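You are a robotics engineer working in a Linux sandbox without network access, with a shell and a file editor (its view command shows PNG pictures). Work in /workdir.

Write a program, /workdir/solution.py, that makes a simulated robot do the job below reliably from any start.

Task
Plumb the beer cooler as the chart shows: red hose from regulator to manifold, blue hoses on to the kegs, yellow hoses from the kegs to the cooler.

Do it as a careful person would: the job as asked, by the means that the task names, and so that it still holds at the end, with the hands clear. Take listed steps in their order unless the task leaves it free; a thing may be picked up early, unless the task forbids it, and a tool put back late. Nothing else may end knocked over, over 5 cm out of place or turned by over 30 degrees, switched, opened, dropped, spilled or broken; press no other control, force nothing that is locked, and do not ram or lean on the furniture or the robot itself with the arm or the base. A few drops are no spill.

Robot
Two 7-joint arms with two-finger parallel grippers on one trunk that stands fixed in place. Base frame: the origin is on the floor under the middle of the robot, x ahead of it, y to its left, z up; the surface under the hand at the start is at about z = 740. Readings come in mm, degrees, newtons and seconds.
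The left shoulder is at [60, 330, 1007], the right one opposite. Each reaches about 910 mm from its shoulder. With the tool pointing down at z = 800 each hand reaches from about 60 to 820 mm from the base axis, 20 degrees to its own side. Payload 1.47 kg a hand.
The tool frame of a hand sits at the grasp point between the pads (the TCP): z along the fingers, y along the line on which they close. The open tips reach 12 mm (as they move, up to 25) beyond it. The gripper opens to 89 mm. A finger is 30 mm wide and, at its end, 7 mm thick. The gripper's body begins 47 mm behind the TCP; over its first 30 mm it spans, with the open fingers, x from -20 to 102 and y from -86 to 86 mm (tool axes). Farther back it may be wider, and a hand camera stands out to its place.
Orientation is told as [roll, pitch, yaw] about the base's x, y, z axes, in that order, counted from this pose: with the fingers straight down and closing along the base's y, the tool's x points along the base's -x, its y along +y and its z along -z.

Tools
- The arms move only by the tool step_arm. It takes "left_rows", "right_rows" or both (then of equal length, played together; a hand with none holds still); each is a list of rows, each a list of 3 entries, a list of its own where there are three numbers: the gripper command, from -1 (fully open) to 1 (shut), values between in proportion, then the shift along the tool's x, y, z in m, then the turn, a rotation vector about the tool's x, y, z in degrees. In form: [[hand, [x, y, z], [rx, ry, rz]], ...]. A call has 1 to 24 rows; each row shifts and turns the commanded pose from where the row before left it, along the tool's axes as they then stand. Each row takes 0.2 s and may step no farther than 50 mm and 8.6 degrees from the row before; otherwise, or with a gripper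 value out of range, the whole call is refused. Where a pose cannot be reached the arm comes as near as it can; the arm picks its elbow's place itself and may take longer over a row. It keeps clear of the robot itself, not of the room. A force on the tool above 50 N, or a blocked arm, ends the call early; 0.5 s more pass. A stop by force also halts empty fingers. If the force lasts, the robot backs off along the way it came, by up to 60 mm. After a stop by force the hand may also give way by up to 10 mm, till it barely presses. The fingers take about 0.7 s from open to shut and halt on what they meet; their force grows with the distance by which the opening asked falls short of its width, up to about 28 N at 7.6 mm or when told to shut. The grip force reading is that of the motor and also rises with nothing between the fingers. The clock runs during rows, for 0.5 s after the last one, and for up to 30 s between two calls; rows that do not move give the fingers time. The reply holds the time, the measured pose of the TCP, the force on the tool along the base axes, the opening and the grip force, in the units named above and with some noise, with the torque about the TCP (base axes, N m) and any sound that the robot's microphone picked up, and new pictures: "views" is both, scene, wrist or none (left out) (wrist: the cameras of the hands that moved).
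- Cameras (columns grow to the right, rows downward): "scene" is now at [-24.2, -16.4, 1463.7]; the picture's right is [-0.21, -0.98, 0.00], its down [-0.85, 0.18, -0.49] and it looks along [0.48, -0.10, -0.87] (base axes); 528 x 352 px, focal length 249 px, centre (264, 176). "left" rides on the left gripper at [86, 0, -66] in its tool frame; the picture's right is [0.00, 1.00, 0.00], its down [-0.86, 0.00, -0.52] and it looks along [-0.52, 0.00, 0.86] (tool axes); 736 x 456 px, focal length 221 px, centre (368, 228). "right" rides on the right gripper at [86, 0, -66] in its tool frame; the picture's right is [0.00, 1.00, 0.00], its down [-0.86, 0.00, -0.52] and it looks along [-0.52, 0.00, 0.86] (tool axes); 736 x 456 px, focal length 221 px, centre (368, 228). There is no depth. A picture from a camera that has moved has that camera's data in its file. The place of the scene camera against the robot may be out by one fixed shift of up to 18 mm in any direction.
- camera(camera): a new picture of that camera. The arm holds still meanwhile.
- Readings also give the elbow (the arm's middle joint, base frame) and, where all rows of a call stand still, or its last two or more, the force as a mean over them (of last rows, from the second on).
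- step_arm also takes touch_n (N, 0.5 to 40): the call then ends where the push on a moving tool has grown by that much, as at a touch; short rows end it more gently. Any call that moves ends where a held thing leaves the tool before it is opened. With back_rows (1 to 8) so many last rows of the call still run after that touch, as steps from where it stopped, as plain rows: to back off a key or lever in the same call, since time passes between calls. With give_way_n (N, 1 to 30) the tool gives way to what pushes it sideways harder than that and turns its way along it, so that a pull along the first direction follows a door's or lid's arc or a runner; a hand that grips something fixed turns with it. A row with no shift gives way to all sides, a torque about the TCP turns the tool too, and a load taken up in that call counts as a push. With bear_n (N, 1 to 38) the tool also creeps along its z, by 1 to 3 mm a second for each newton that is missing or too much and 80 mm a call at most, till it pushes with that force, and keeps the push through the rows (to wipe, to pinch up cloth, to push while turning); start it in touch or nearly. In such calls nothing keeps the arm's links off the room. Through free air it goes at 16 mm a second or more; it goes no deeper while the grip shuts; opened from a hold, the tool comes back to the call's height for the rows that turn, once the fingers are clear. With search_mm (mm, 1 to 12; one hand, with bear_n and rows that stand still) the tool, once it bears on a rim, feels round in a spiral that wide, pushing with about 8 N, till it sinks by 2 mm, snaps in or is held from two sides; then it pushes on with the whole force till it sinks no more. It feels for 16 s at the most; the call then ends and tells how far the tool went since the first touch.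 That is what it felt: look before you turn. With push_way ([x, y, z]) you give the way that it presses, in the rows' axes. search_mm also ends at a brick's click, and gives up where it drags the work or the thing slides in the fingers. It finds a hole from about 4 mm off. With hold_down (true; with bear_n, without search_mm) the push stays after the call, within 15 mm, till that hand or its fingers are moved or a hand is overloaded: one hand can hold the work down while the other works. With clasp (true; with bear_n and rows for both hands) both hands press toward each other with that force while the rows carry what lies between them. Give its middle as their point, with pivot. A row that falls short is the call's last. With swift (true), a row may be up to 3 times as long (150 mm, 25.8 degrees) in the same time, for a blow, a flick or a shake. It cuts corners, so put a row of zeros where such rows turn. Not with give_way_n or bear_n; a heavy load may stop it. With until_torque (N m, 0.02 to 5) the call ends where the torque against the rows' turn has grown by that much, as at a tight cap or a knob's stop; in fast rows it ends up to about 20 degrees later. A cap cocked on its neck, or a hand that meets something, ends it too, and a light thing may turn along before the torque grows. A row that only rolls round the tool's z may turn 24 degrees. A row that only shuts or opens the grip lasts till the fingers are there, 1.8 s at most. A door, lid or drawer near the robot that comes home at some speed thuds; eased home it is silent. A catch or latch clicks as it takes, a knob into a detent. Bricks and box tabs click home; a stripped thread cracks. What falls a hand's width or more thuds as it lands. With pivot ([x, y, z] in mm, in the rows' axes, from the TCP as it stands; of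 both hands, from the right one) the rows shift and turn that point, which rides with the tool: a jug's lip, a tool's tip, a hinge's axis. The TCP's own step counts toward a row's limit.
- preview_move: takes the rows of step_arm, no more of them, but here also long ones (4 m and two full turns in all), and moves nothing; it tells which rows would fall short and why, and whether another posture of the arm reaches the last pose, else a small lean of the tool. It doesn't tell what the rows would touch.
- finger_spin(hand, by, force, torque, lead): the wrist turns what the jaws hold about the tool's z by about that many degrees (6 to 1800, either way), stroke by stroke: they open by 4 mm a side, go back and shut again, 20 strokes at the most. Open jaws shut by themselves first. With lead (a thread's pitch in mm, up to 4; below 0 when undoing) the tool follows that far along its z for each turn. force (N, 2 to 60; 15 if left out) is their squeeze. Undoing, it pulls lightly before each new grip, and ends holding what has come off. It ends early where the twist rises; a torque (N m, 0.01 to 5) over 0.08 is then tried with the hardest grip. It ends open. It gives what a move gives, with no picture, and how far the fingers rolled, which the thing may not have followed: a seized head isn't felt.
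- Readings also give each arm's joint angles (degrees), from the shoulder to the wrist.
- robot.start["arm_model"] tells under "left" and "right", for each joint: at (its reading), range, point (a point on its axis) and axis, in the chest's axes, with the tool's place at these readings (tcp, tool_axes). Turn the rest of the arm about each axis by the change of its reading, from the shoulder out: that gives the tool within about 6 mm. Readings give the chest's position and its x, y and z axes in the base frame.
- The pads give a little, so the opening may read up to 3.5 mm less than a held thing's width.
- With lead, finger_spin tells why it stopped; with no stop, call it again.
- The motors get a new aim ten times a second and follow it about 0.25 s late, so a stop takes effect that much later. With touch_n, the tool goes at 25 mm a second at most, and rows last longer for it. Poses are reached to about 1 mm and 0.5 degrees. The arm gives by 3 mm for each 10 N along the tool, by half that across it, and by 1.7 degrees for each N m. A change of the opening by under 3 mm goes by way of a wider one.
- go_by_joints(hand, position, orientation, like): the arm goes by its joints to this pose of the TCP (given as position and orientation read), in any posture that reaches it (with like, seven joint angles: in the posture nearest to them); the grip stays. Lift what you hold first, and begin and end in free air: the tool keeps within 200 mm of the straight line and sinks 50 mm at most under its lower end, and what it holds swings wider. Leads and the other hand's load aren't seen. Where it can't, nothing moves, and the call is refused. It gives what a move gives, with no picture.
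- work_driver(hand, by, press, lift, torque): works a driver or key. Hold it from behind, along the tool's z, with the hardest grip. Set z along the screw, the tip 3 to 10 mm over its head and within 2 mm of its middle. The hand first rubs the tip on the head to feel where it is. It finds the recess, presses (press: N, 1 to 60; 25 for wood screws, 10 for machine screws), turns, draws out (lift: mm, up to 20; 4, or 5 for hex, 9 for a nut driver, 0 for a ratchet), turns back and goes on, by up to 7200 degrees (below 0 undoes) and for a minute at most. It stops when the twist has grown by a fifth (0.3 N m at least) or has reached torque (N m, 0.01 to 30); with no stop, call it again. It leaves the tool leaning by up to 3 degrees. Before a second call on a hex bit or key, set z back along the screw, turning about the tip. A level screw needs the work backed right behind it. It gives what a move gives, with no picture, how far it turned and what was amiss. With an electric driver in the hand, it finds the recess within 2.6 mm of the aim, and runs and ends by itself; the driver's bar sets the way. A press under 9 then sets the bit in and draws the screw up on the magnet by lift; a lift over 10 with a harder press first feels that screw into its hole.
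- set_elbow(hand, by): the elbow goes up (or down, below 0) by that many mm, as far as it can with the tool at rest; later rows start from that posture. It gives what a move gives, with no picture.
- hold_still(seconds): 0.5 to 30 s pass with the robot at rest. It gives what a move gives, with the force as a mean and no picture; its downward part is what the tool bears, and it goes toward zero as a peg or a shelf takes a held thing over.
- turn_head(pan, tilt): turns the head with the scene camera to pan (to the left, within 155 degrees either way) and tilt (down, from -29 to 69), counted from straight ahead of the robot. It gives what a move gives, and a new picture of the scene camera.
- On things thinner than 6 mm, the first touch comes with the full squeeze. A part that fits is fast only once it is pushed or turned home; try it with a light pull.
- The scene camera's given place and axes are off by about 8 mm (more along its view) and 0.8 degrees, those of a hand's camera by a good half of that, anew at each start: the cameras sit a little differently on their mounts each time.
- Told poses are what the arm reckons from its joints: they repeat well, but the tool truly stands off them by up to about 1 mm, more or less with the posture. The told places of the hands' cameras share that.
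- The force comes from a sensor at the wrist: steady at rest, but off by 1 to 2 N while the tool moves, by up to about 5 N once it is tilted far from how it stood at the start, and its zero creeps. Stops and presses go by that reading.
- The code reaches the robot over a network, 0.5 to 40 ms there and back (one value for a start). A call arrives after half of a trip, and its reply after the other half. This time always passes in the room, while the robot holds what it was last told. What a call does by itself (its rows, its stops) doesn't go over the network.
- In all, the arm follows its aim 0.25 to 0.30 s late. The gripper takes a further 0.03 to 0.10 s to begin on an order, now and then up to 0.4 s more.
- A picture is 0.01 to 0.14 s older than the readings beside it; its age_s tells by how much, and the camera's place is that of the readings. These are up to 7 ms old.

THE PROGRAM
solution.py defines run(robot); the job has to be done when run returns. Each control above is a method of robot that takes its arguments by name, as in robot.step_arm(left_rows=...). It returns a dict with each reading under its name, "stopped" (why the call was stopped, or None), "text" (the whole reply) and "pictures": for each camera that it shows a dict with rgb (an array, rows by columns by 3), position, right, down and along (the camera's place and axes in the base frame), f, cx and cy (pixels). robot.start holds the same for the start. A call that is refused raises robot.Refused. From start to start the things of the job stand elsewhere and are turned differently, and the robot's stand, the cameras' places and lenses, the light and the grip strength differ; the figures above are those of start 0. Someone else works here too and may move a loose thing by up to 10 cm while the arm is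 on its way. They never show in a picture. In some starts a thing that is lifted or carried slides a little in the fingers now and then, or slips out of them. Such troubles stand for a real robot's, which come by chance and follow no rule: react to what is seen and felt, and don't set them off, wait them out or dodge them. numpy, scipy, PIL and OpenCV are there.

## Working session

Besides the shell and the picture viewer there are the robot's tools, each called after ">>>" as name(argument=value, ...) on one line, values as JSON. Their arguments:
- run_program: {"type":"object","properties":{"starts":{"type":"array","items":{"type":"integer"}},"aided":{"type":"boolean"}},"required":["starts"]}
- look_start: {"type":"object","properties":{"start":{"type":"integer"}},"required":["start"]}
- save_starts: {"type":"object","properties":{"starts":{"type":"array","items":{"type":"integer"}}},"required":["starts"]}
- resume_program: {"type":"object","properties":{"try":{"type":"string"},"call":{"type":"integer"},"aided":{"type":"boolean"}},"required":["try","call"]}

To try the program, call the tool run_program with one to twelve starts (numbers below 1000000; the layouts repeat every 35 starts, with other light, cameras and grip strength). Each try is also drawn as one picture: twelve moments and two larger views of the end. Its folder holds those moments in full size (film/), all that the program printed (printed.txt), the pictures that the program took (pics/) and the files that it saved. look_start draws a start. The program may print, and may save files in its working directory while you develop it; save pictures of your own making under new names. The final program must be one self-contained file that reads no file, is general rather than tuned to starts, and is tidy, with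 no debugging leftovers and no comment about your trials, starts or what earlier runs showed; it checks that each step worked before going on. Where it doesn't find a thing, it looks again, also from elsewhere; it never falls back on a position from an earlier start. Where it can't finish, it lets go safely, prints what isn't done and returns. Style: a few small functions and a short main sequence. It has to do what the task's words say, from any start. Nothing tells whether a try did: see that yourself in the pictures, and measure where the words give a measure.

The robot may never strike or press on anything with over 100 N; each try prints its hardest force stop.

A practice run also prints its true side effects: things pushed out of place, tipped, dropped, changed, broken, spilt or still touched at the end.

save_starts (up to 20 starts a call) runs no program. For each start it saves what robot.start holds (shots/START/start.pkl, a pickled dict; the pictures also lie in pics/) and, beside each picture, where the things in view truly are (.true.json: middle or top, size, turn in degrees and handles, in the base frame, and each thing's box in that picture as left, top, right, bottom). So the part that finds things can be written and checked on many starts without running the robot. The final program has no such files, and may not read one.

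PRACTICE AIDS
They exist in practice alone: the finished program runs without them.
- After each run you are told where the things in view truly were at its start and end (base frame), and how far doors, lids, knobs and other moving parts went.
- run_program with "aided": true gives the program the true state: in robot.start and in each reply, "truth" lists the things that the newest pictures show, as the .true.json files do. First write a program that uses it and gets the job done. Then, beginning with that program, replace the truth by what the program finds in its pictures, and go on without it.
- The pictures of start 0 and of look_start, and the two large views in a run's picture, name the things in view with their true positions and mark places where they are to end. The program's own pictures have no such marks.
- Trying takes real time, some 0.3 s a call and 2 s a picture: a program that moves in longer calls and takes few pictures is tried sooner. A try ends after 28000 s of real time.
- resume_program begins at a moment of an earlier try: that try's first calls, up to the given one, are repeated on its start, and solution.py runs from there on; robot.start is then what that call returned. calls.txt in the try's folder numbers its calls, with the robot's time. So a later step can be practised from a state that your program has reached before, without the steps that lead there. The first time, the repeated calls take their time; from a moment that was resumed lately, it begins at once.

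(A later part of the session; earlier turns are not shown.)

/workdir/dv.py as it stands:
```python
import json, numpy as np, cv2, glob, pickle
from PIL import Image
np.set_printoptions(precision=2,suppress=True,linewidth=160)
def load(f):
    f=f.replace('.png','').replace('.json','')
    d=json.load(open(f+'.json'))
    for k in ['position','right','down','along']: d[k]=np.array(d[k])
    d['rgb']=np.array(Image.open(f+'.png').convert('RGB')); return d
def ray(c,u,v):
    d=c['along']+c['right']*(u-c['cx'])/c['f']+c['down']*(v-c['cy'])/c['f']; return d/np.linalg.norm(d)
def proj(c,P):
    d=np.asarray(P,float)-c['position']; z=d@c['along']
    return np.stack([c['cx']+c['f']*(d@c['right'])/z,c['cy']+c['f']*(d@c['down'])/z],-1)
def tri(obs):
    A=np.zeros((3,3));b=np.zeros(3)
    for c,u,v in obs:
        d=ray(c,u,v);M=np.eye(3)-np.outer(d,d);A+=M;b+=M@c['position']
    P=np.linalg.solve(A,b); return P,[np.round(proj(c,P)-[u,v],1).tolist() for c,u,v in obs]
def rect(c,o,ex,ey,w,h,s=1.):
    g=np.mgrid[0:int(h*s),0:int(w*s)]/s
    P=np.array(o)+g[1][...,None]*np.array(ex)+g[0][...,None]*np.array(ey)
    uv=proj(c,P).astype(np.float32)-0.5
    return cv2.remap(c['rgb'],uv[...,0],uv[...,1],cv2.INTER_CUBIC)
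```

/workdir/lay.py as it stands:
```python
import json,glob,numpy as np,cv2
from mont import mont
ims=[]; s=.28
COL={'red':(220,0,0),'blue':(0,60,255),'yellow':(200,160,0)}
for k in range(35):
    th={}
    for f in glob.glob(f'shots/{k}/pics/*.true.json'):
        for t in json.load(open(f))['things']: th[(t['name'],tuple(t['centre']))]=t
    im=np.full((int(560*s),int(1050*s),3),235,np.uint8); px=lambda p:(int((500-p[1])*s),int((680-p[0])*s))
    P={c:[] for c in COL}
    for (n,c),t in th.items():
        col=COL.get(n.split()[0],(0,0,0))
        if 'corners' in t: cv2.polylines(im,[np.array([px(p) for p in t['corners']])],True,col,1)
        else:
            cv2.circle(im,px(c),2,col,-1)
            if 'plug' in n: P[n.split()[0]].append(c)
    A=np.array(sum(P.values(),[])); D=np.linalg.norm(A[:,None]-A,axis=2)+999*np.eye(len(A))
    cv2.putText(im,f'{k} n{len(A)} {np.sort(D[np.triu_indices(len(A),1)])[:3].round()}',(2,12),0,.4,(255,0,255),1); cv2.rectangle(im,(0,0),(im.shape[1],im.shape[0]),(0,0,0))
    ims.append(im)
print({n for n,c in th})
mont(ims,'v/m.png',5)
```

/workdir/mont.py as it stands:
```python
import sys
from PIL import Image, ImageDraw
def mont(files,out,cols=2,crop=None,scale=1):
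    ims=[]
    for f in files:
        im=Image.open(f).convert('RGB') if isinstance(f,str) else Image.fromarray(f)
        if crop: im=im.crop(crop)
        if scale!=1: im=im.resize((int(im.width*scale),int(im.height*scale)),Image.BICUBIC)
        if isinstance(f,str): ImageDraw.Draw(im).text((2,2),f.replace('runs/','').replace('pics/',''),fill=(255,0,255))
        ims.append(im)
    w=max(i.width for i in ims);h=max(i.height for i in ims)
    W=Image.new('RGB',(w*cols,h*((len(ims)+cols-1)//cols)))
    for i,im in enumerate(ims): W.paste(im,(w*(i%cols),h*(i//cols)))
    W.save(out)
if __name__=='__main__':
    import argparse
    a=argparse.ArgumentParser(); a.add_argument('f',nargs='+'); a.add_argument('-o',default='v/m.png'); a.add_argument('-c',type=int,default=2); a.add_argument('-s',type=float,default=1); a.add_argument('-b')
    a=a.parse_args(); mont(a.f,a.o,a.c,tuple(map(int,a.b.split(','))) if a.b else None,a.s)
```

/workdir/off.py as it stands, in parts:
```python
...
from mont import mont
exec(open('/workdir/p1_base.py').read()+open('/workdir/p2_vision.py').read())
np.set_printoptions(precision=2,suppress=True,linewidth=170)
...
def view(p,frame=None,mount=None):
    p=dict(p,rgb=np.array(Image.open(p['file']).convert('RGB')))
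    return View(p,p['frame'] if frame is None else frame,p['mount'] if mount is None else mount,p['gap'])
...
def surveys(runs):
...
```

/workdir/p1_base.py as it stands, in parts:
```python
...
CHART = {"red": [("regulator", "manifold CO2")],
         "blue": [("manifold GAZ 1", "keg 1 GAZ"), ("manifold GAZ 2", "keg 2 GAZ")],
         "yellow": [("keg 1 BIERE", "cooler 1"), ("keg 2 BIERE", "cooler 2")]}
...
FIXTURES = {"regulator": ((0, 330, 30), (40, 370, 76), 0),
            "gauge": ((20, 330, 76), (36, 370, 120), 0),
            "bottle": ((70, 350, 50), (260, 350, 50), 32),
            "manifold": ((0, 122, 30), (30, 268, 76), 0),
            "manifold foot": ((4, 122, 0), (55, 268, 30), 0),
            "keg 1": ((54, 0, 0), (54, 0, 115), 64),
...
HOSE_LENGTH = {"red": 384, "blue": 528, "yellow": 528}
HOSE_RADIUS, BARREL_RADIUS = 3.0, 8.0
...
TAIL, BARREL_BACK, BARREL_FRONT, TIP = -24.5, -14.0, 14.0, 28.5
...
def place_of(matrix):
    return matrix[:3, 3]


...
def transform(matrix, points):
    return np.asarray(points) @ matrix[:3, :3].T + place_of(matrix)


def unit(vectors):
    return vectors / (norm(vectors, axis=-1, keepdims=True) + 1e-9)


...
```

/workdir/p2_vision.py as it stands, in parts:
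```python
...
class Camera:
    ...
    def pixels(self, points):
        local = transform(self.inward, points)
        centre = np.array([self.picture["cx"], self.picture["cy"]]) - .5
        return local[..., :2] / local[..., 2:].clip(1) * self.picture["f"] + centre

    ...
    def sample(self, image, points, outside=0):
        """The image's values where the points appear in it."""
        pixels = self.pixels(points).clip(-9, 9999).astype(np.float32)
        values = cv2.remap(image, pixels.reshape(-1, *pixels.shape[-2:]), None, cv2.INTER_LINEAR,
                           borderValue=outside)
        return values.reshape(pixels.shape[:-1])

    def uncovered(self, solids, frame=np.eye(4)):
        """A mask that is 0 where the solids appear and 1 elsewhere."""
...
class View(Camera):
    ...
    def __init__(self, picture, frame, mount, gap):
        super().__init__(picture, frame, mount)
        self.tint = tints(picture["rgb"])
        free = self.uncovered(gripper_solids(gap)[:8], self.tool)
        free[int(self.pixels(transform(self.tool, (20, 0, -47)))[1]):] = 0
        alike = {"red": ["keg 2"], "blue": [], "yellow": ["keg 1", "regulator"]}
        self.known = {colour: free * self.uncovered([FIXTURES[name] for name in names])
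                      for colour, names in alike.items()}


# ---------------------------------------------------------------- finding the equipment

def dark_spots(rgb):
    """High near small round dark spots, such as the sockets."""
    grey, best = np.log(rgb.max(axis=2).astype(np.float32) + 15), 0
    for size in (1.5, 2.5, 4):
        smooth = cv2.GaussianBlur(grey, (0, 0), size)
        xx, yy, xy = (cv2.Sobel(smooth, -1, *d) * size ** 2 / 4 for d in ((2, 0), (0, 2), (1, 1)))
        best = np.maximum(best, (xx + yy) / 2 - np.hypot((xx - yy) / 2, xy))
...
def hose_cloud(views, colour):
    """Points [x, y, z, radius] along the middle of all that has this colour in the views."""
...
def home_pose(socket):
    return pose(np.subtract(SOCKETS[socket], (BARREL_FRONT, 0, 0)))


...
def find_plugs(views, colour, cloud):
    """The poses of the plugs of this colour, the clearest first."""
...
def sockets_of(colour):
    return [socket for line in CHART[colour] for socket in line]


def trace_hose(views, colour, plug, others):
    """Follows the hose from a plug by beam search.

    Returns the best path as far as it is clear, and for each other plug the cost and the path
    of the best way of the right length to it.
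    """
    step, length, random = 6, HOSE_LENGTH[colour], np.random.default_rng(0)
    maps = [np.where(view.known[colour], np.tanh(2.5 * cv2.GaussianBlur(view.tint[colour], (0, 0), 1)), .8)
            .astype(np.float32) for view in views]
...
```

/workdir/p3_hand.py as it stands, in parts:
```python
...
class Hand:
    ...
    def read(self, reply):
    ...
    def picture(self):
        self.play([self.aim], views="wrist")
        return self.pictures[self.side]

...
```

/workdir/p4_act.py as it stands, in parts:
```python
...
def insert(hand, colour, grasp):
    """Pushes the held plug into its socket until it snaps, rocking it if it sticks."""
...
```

View /workdir/v/m.png

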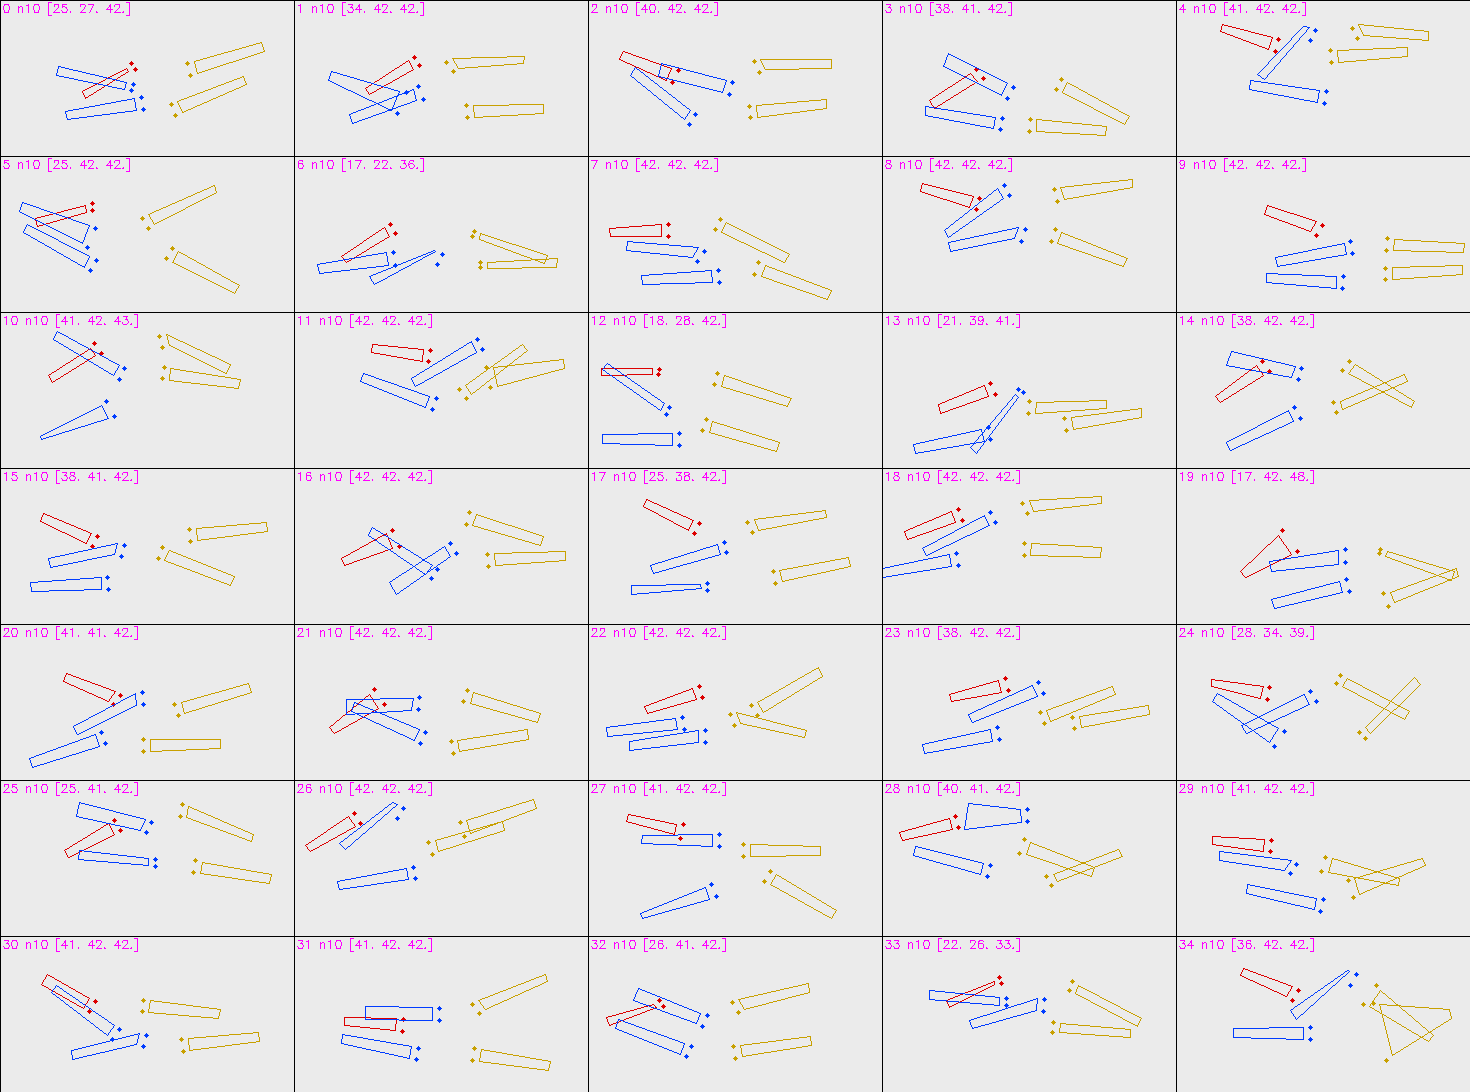

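```bash
cd /workdir && for r in runs/009*; do echo $r $(grep '^rig' $r/log.txt | cut -c1-40); awk '/^==/{h=$0; p=($0 ~ /cooler . INSERT/); if(p) print substr($0,1,150)} p && /search_mm/{print substr($0,1,140)} p && /touch_n/ && !/search/ && /gap 2/{print substr($0,1,130)}' $r/log.txt; done; cat kin.py; python3 -c "
import pickle;d=pickle.load(open('shots/0/start.pkl','rb'));print(d['arm_model']['right'])"
```

```text
runs/009_start0 rig <500.2 -0.7 740.2|0.0 0.0 -0.1> [<4.
== right yellow cooler 1 INSERT <-192.3 -114.2 8.0|0.0 0.0 113.6> 16.00 <-6.0 0.0 18.5|0.0 0.0 0.0> 28 merit 2.00
   #281 t517 R 7 touch_n <-189.5 -119.2 26.9|0.0 0.0 112.5> F [-1.0, 0.5, 0.0] gap 28.1 J [83, -44, 109]
   #286 t531 R 4 bear_n search_mm <-19.9 -340.5 67.6|0.3 -0.6 -0.2> F [-0.7, 0.6, -0.6] gap 15.6 J [-102, 100, 142] HEARD snap STOP stopped 
== right yellow cooler 2 INSERT <-86.0 -183.3 8.0|0.0 0.0 105.7> 16.00 <-6.0 0.0 18.5|0.0 0.0 0.0> 28 merit -2.00
   #303 t561 R 7 touch_n <-84.3 -189.1 26.8|0.0 0.1 105.1> F [-0.4, 0.3, 0.1] gap 28.1 J [-75, 101, 52]
   #309 t575 R 4 bear_n search_mm <-18.9 -408.8 68.6|0.7 0.7 0.2> F [-1.0, 0.8, -0.8] gap 16.0 J [-111, 95, 125] HEARD snap STOP stopped in 
runs/009_start12 rig <499.3 100.1 740.0|0.0 0.0 0.0> [<0.
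== right yellow cooler 1 INSERT <-204.6 -23.9 8.0|0.0 0.0 74.2> 16.00 <-6.0 0.0 18.5|0.0 0.0 0.0> 28 merit 2.00
   #256 t467 R 7 touch_n <-205.0 -28.9 26.6|0.0 0.0 73.8> F [0.3, 0.1, 0.0] gap 28.0 J [104, -44, 142]
   #261 t480 R 4 bear_n search_mm <-17.9 -341.1 68.0|0.2 0.2 -0.1> F [-0.1, 0.3, -1.2] gap 15.5 J [86, -75, 159] HEARD snap STOP stopped in 
== right yellow cooler 2 INSERT <-38.8 -66.5 8.0|0.0 0.0 71.8> 16.00 <-6.0 0.0 18.5|0.0 0.0 0.0> 28 merit 2.00
   #278 t512 R 7 touch_n <-40.5 -71.3 27.2|0.2 -0.1 72.1> F [-0.4, 0.4, 2.1] gap 28.0 J [103, -80, 106]
== right yellow cooler 2 INSERT <-251.3 -93.4 8.0|0.0 0.0 90.8> 16.00 <-6.0 0.0 18.5|0.0 0.0 0.0> 28 merit -2.00
   #298 t552 R 7 touch_n <-251.0 -96.9 26.6|0.1 0.0 88.9> F [-0.6, 0.0, 0.0] gap 28.0 J [144, -81, 104]
   #303 t565 R 4 bear_n search_mm <-17.5 -409.2 68.7|0.2 -0.3 -0.0> F [-1.0, 0.1, -0.3] gap 16.0 J [83, -83, 140] HEARD snap STOP stopped in
runs/009_start18 rig <599.6 99.7 740.1|0.0 0.0 -0.1> [<-0
== right yellow cooler 1 INSERT <-188.3 -110.6 8.0|0.0 0.0 88.3> 16.00 <-11.6 0.0 20.8|0.0 -15.0 0.0> 28 merit 2.00
   #268 t483 R 7 touch_n <-188.8 -122.3 29.0|-0.1 -14.9 87.0> F [0.5, -0.1, 0.5] gap 28.1 J [168, -133, 141]
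   #273 t496 R 4 bear_n search_mm <-22.7 -340.5 71.2|-0.2 -12.4 -0.0> F [0.5, -0.1, -0.5] gap 15.9 J [65, -55, 160] HEARD snap STOP stopped 
== right yellow cooler 2 INSERT <-81.3 -118.6 8.0|0.0 0.0 110.2> 16.00 <-6.0 0.0 18.5|0.0 0.0 0.0> 28 merit -2.00
   #290 t525 R 7 touch_n <-80.0 -125.1 26.4|0.0 -0.3 109.3> F [0.3, 0.1, 0.2] gap 28.1 J [70, -41, 80]
   #296 t539 R 4 bear_n search_mm <-19.2 -408.9 68.0|0.4 -1.0 -0.0> F [-0.3, 0.1, -0.6] gap 15.9 J [58, -62, 150] HEARD snap STOP stopped in
runs/009_start19 rig <499.2 -99.2 739.4|0.0 0.0 0.0> [<1.
== right yellow cooler 1 INSERT <-267.5 -144.9 8.0|0.0 0.0 103.1> 16.00 <-6.0 0.0 18.5|0.0 0.0 0.0> 28 merit 2.00
   #375 t685 R 7 touch_n <-266.8 -149.3 26.9|0.1 0.0 101.4> F [0.9, 0.8, 0.4] gap 27.9 J [63, -64, 141]
   #380 t698 R 4 bear_n search_mm <-17.7 -342.5 68.7|-0.2 0.5 -0.3> F [0.3, 1.0, -0.4] gap 15.5 J [29, -44, 155] HEARD snap STOP stopped in 
== right yellow cooler 2 INSERT <-210.9 -186.4 8.0|0.0 0.0 104.7> 16.00 <-6.0 0.0 18.5|0.0 0.0 0.0> 28 merit 0
   #420 t770 R 7 touch_n <-209.7 -191.5 26.3|0.0 -0.4 103.0> F [0.9, 0.6, 0.4] gap 27.9 J [48, -53, 115]
   #426 t784 R 4 bear_n search_mm <-17.7 -410.4 68.3|0.3 1.6 -0.0> F [0.4, 0.9, 0.0] gap 15.5 J [27, -51, 139] HEARD snap STOP stopped in ro
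runs/009_start4 rig <599.5 -50.3 740.1|0.0 0.0 0.0> [<-1
== right yellow cooler 1 INSERT <-104.8 -4.6 8.0|0.0 0.0 95.7> 16.00 <-6.0 0.0 18.5|0.0 0.0 0.0> 28 merit 2.00
   #298 t526 R 7 touch_n <-104.4 -10.2 26.2|0.0 0.1 95.3> F [-0.3, -0.2, -0.2] gap 28.1 J [164, -130, 145]
   #304 t543 R 4 bear_n search_mm <-20.0 -340.6 68.1|-0.2 0.1 -0.3> F [-0.9, -0.6, -0.5] gap 16.0 J [167, -173, 176] HEARD snap STOP stopped
== right yellow cooler 2 INSERT <-120.3 -180.4 8.0|0.0 0.0 129.7> 16.00 <-6.0 0.0 18.5|0.0 0.0 0.0> 28 merit -2.00
   #340 t608 R 7 touch_n <-116.6 -185.1 26.8|0.0 0.0 129.4> F [-0.2, -0.1, -0.4] gap 28.1 J [47, -33, 48]
   #346 t624 R 4 bear_n search_mm <-19.6 -409.1 68.8|0.5 0.6 -0.1> F [-0.8, -0.4, -0.7] gap 16.0 J [27, -46, 144] HEARD snap STOP stopped in
runs/009_start9 rig <498.7 -99.5 740.1|0.0 0.0 -0.0> [<-
== right yellow cooler 1 INSERT <-114.9 -155.4 8.0|0.0 0.0 88.7> 16.00 <-6.0 0.0 18.5|0.0 0.0 0.0> 28 merit 2.00
   #344 t619 R 7 touch_n <-114.8 -161.4 26.4|-0.1 0.1 87.6> F [0.2, 0.0, 0.6] gap 28.1 J [57, -45, 105]
   #349 t632 R 4 bear_n search_mm <-16.6 -340.9 68.5|0.3 1.1 0.0> F [-1.0, -0.2, 1.0] gap 16.0 J [27, -42, 154] HEARD snap STOP stopped in r
== right yellow cooler 2 INSERT <-260.2 -150.7 8.0|0.0 0.0 95.8> 16.00 <-6.0 0.0 18.5|0.0 0.0 0.0> 28 merit -2.00
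   #366 t662 R 7 touch_n <-259.2 -156.9 26.6|-0.2 0.3 92.9> F [0.1, 0.1, 1.0] gap 28.1 J [56, -57, 144]
   #371 t675 R 4 bear_n search_mm <-17.2 -409.2 69.0|0.6 0.8 -0.1> F [-0.9, 0.1, 0.6] gap 16.0 J [30, -53, 137] HEARD snap STOP stopped in r
from dv import *
from lib0 import rpy
from scipy.spatial.transform import Rotation as Rot
from scipy.optimize import least_squares
st=pickle.load(open('shots/0/start.pkl','rb'))
def fk(side,q):
    m=st['arm_model'][side]; R=np.eye(3); t=np.zeros(3); pts=[]; ax=[]
    for i in range(7):
        p=np.array(m['point'][i]); a=np.array(m['axis'][i]); pts.append(R@p+t); ax.append(R@a)
        Ri=Rot.from_rotvec(a*np.radians(q[i]-m['at'][i])).as_matrix(); t=R@(p-Ri@p)+t; R=R@Ri
    o=np.array([0,0,1007])
    return R@m['tcp']+t+o,R@np.array(m['tool_axes']).T,np.array(pts)+o,np.array(ax)
def ik(side,p,R,q):
    lo,hi=np.array(st['arm_model'][side]['range']).T; q0=np.array(q,float)
    def f(q):
        P,Q,_,_=fk(side,q); return np.r_[P-p,np.degrees(Rot.from_matrix(Q@R.T).as_rotvec())*3,(q-q0)*.03]
    r=least_squares(f,np.clip(q0,lo+.1,hi-.1),bounds=(lo,hi),max_nfev=30); return r.x,np.abs(r.fun[:6]).max()
if __name__=='__main__':
  for pitch in (0,-15):
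    for x in (220,350,480,580):
        row=[]
        for y in (-130,0,130,260,400):
            q,e=ik('left',[x,y,770],rpy(0,pitch,0),[70,-30,-45,135,-25,65,-135])
            for yaw in range(0,-181,-10):
                q2,e=ik('left',[x,y,770],rpy(0,pitch,yaw),q)
                if e>1 or np.abs(q2-q).max()>40: break
                q=q2
            row.append((yaw+10,fk('left',q)[2][3].round().astype(int).tolist()))
        print(pitch,x,row)
{'at': [52.87, -9.71, -23.4, 115.1, -4.01, 73.93, -149.07], 'range': [[-175.0, 175.0], [-116.0, 118.0], [-175.0, 175.0], [-3.0, 181.0], [-175.0, 175.0], [-95.0, 178.0], [-175.0, 175.0]], 'point': [[60.0, -330.0, 0.0], [60.0, -330.0, 0.0], [30.2, -369.4, 288.8], [75.5, -344.1, 296.9], [379.0, -168.9, 276.0], [379.0, -168.9, 276.0], [444.2, -129.9, 178.9]], 'axis': [[0.0, 0.0, 1.0], [-0.7972, 0.6037, 0.0], [-0.1018, -0.1345, 0.9857], [-0.4954, 0.8661, 0.067], [0.8244, 0.493, -0.2779], [-0.5133, 0.8582, -0.0001], [-0.0009, -0.0006, -1.0]], 'slides': [False, False, False, False, False, False, False], 'tcp': [444.0, -130.0, 29.1], 'tool_axes': [[-1.0, 0.0009, 0.0009], [0.0009, 1.0, -0.0006], [-0.0009, -0.0006, -1.0]]}
```

```bash
cd /workdir
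python3 - <<'E'
s=open('p2_vision.py').read()
i=s.index('def trace_hose')
s=s[:i]+'''def trace_half(views, colour, plug):
    """Follows the hose from a plug to its middle by beam search: the paths, best first, and their costs."""
    step, random = 6, np.random.default_rng(0)
    paths, costs = transform(plug, [[(TAIL + step, 0, 0), (TAIL, 0, 0)]]), np.zeros(1)
    for left in range(HOSE_LENGTH[colour] // 2, 0, -step):
        heading = unit(paths[:, -1] - paths[:, -2])[:, None]
        options = unit(heading + random.normal(size=(len(paths), 16, 3)) * np.linspace(0, .35, 16)[:, None])
        points = paths[:, -1:] + step * options
        total = (costs[:, None] + 1 - np.mean([view.support(colour, points) for view in views], 0)
                 + np.interp(left, (30, 80), (1, 5)) * np.square(options - heading).sum(-1)
                 + .1 * (HOSE_RADIUS - points[..., 2]).clip(0, 3)).ravel()
        order = total.argsort()
        cells = ((points + 9 * options) // 3 @ (1, 1e3, 1e6) + points // 6 @ (1e9, 1e11, 1e13)).ravel()
        keep = order[np.sort(np.unique(cells[order], return_index=True)[1])[:1000]]
        paths = np.concatenate([paths[keep // 16], points.reshape(-1, 1, 3)[keep]], 1)
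        costs = total[keep]
    return paths, costs


def join(half, other):
    """The cost and the path of the best hose that two traced halves make."""
    (paths, costs), (other_paths, other_costs) = half, other
    total = (costs[:, None] + other_costs + cdist(paths[:, -1], other_paths[:, -1]) / 6
             + cdist(paths[:, -1] - paths[:, -2], other_paths[:, -2] - other_paths[:, -1]) / 3)
    i, j = np.unravel_index(total.argmin(), total.shape)
    return total[i, j], np.vstack([paths[i], other_paths[j, -2::-1]])
'''
s=s.replace('''                      for colour, names in alike.items()}
''','''                      for colour, names in alike.items()}
        soft = {colour: np.tanh(2.5 * cv2.GaussianBlur(self.tint[colour], (0, 0), 1)) for colour in CHART}
        self.shown = {colour: np.where(self.known[colour], np.maximum(soft[colour], .6 * np.max([*soft.values()], 0)), np.float32(.75))
                      for colour in CHART}
        self.open = self.uncovered([solid for name, solid in FIXTURES.items() if name != "chart"])

    def support(self, colour, points):
        """Near 1 where a hose of this colour shows at the points, near 0 where none can be."""
        hidden = (points[..., 0] > -5) * (1 - self.sample(self.open, points))
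        return np.maximum(self.sample(self.shown[colour], points, .75), .7 * hidden)
''')
open('p2_vision.py','w').write(s)
s=open('p1_base.py').read()
s=s.replace('from scipy.spatial.transform','from scipy.spatial.distance import cdist\nfrom scipy.spatial.transform')
open('p1_base.py','w').write(s)
E
cat > t_pair.py <<'E'
from off import *
from multiprocessing import Pool
cv2.setNumThreads(1)
def pairings(items):
    if not items: yield []
    for other in items[1:]:
        for rest in pairings([i for i in items[1:] if i!=other]): yield [(items[0],other)]+rest
def ends(run,k,col,vs,T):
    f=f'/tmp/pl_{run}_{k}.pkl'
    if not os.path.exists(f): pickle.dump(find_plugs(vs,col,hose_cloud(vs,col)),open(f,'wb'))
    cand=pickle.load(open(f,'rb')); out=[]
    for q in T:
        h=[home_pose(s) for s in sockets_of(col) if norm(place_of(home_pose(s))-q)<7]+[p for p in cand if norm(place_of(p)-q)<9]
        out.append(h[0] if h else None)
    return out
def one(a):
    run,k,col,ps,T,pairs=a
    if not pairs: return
    vs=[view(p) for p in ps]; E=ends(run,k,col,vs,T)
    if any(e is None for e in E): return
    t=time.time(); H=[trace_half(vs,col,e) for e in E]; J={p:join(H[p[0]],H[p[1]]) for p in itertools.combinations(range(len(E)),2)}
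    C=[(sum(J[p][0] for p in P),{frozenset(p) for p in P}==pairs) for P in pairings(list(range(len(E))))]
    true=[c for c,ok in C if ok][0]; margin=min([c for c,ok in C if not ok]+[true+99])-true
    im=vs[0].picture['rgb'].copy()
    for p,c in zip(pairs,[(255,0,255),(0,255,0)]): cv2.polylines(im,[vs[0].pixels(J[tuple(sorted(p))][1]).round().astype(np.int32)],False,c,1)
    cv2.putText(im,f'{run} {k} {true:.1f} {margin:.1f}',(150,20),0,.6,(255,0,255),2)
    return run,k,col,[round(J[tuple(sorted(p))][0],1) for p in pairs],round(margin,1),time.time()-t,im[:380,100:640]
if __name__=='__main__':
    R=[r for r in Pool(2).map(one,list(surveys([os.path.basename(d) for a in sys.argv[1:] for d in sorted(glob.glob('runs/'+a+'*'))]))) if r]
    print(len(R),'cpu',np.mean([r[5] for r in R]),'margins',np.sort([r[4] for r in R])[:25]); print('costs',np.quantile(sum([r[3] for r in R],[]),[.1,.5,.9,.97,1]))
    W=sorted(R,key=lambda r:r[4])[:3]+sorted(R,key=lambda r:-max(r[3]))[:3]
    for r in W: print(*r[:3],np.array(r[3]),r[4])
    mont([r[6] for r in W],'v/m.png',3)
E
OMP_NUM_THREADS=1 python3 t_pair.py 008 009
```

```text
61 cpu 1.0908379202983418 margins [-61.8 -46.3  -2.8   2.1   2.6   3.9   4.3   4.6   4.8   4.9   5.5   8.1   8.2   9.8  11.6  12.   18.7  18.7  19.6  21.   21.7  23.9  26.2  28.1  40. ]
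costs [ 6.72  9.8  19.32 50.44 85.1 ]
009_start9 16 blue [51.1 39.6] -61.8
009_start9 17 blue [36.8 40.1] -46.3
009_start0 12 blue [12.9 32.2] -2.8
009_start0 5 red [85.1] 99.0
009_start0 23 yellow [11.7 73.9] 3.9
009_start0 22 yellow [11.5 70.7] 4.9
```

View /workdir/v/m.png

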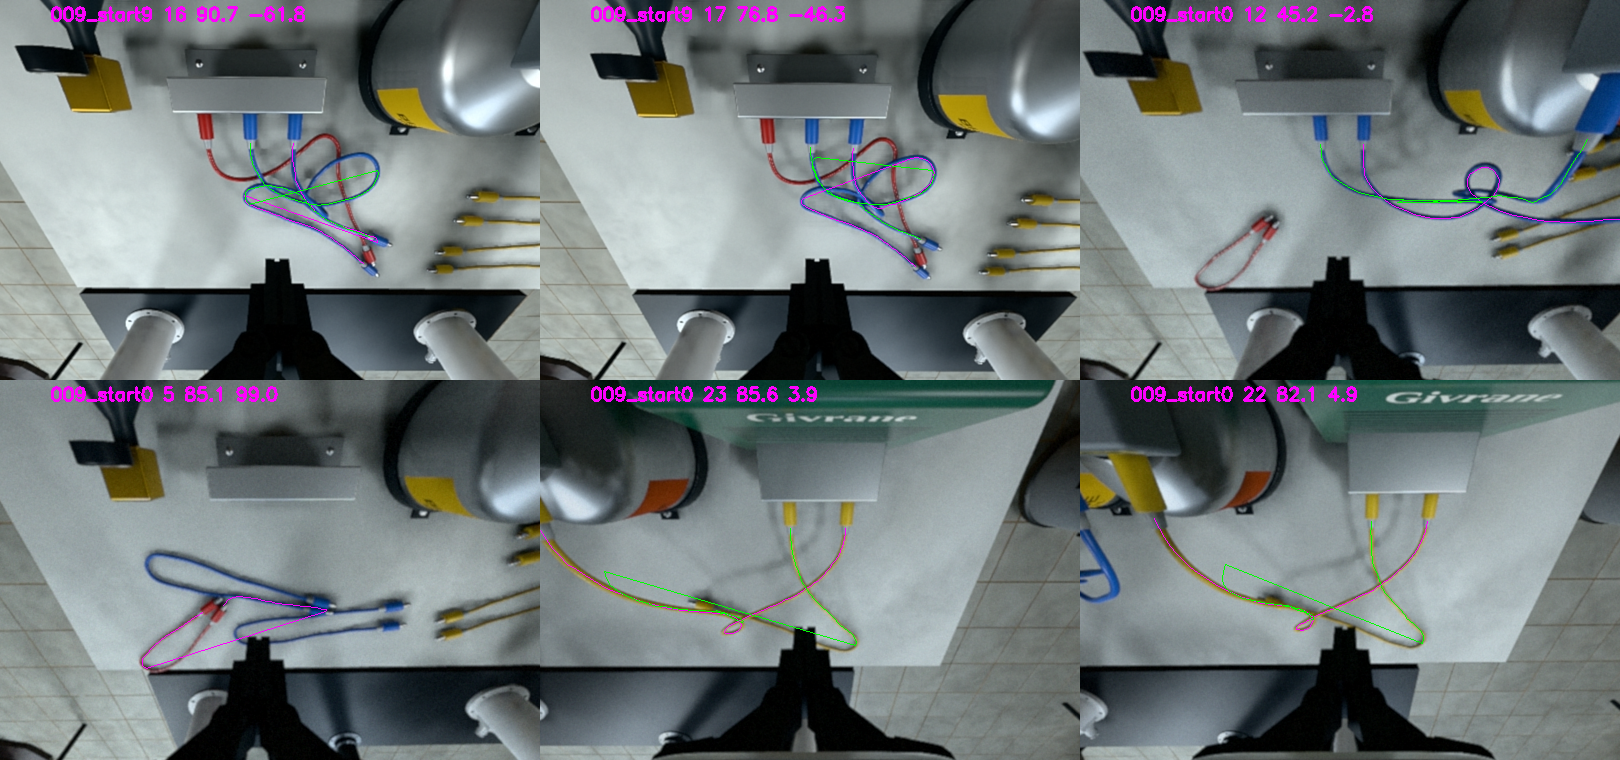

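```bash
cd /workdir && cat > /tmp/a.py <<'E'
import sys; sys.path.insert(0,'/workdir')
from t_pair import *
for run,k,col,ps,T,pairs in surveys(['009_start9']):
    if k==16:
        vs=[view(p) for p in ps]; print(T,pairs); print([(x['name'],x['centre']) for x in ps[0]['truth'] if 'blue' in x['name']])
        ims=[]
        for v in vs:
            c=v.pixels(np.array([-130,110,10.])).astype(int); im=np.pad(v.picture['rgb'],((200,200),(200,200),(0,0)))[c[1]+110:c[1]+290,c[0]+90:c[0]+310]
            ims.append(cv2.resize(im,None,fx=3,fy=3,interpolation=cv2.INTER_CUBIC))
        mont(ims,'v/m.png',2)
E
python3 /tmp/a.py
```

```text
[[-260.74  -16.6     7.92]
 [ -10.79  144.47   49.92]
 [ -10.8   194.47   49.92]
 [-195.74  -17.58    7.92]] {frozenset({0, 1}), frozenset({2, 3})}
[('blue hose', [365.0, 23.0, 767.0]), ('blue hose plug', [238.0, -116.0, 748.0]), ('blue hose plug', [488.0, 45.0, 790.0]), ('blue hose', [392.0, -6.0, 758.0]), ('blue hose plug', [488.0, 95.0, 790.0]), ('blue hose plug', [303.0, -117.0, 748.0])]
```

View /workdir/v/m.png

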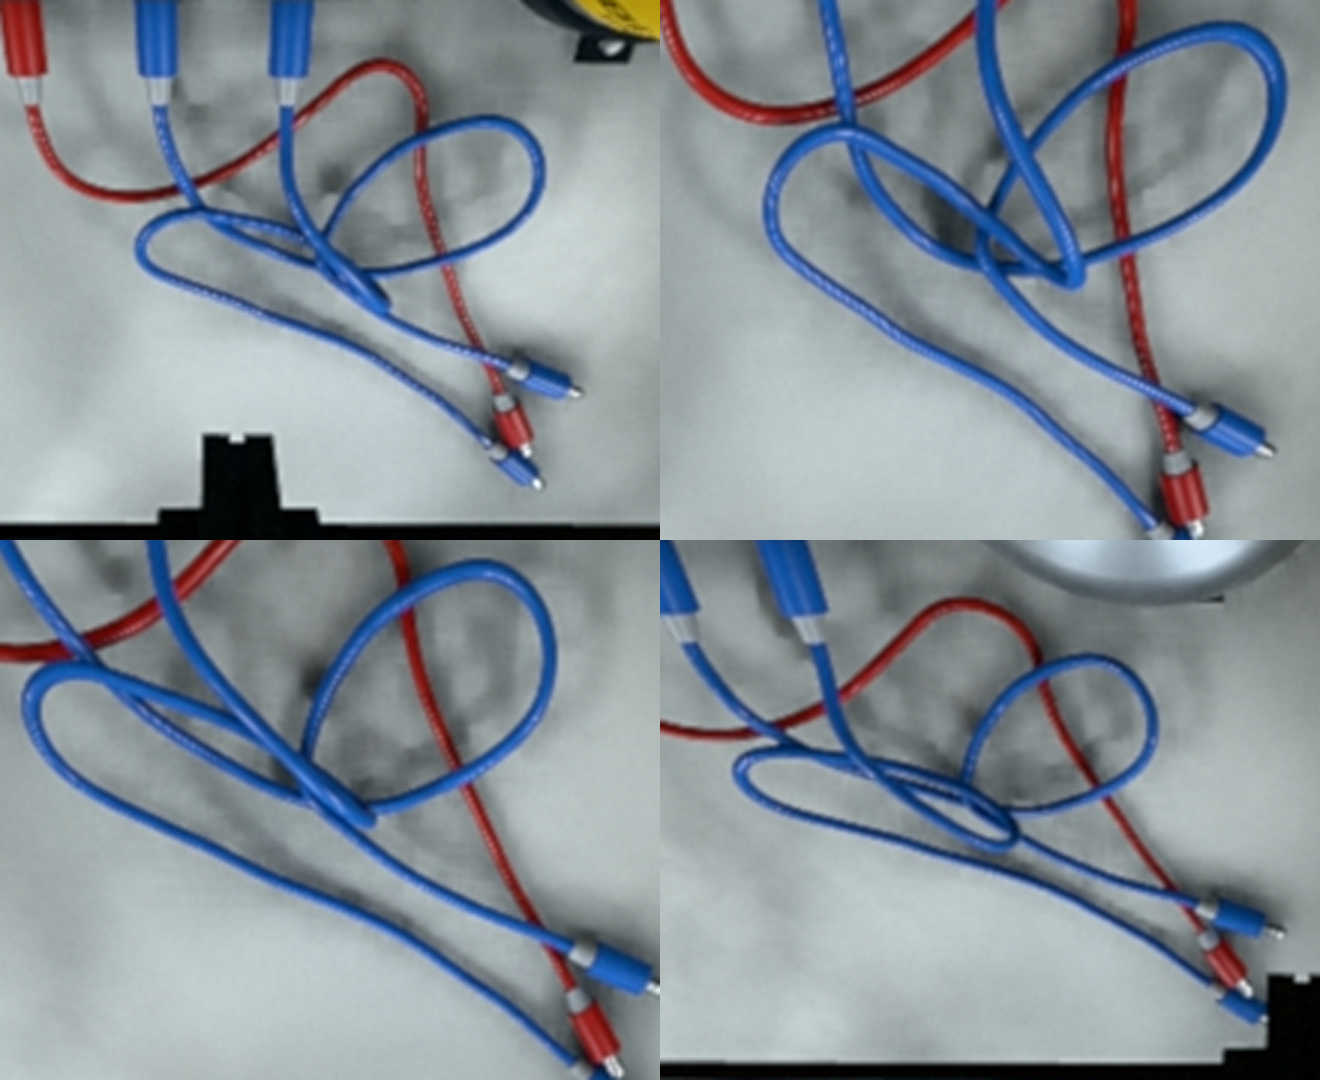

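```bash
cd /workdir && python3 - <<'E'
s=open('p2_vision.py').read()
s=s.replace('''        total = (costs[:, None] + 1 - np.mean([view.support(colour, points) for view in views], 0)
''','''        gaps = 1 - np.array([view.support(colour, points) for view in views])
        total = (costs[:, None] + gaps.mean(0) + gaps.max(0) ** 2
''')
open('p2_vision.py','w').write(s)
s=open('t_pair.py').read()
s=s.replace("[:3]+sorted(R,key=lambda r:-max(r[3]))[:3]","[:9]")
open('t_pair.py','w').write(s)
E
OMP_NUM_THREADS=1 python3 t_pair.py 008 009
```

```text
61 cpu 1.1791441206072197 margins [-3.3  1.8  2.2  2.9  3.1  4.2  4.2  4.5  6.7  8.1  8.8  9.7 10.1 10.7 12.8 19.2 19.2 20.3 23.7 23.8 27.5 31.4 32.5 41.2 41.9]
costs [ 7.6  12.   22.72 35.32 97.  ]
009_start0 12 blue [16.2 34.1] -3.3
009_start12 16 yellow [15.   7.6] 1.8
009_start12 17 yellow [22.4  8.4] 2.2
009_start4 21 yellow [8.6 7.6] 2.9
009_start9 16 blue [16.8 10.7] 3.1
009_start9 20 yellow [11.2 17. ] 4.2
009_start9 21 yellow [12.  15.9] 4.2
009_start12 18 yellow [20.9 10.2] 4.5
009_start9 17 blue [14.6  9.5] 6.7
```

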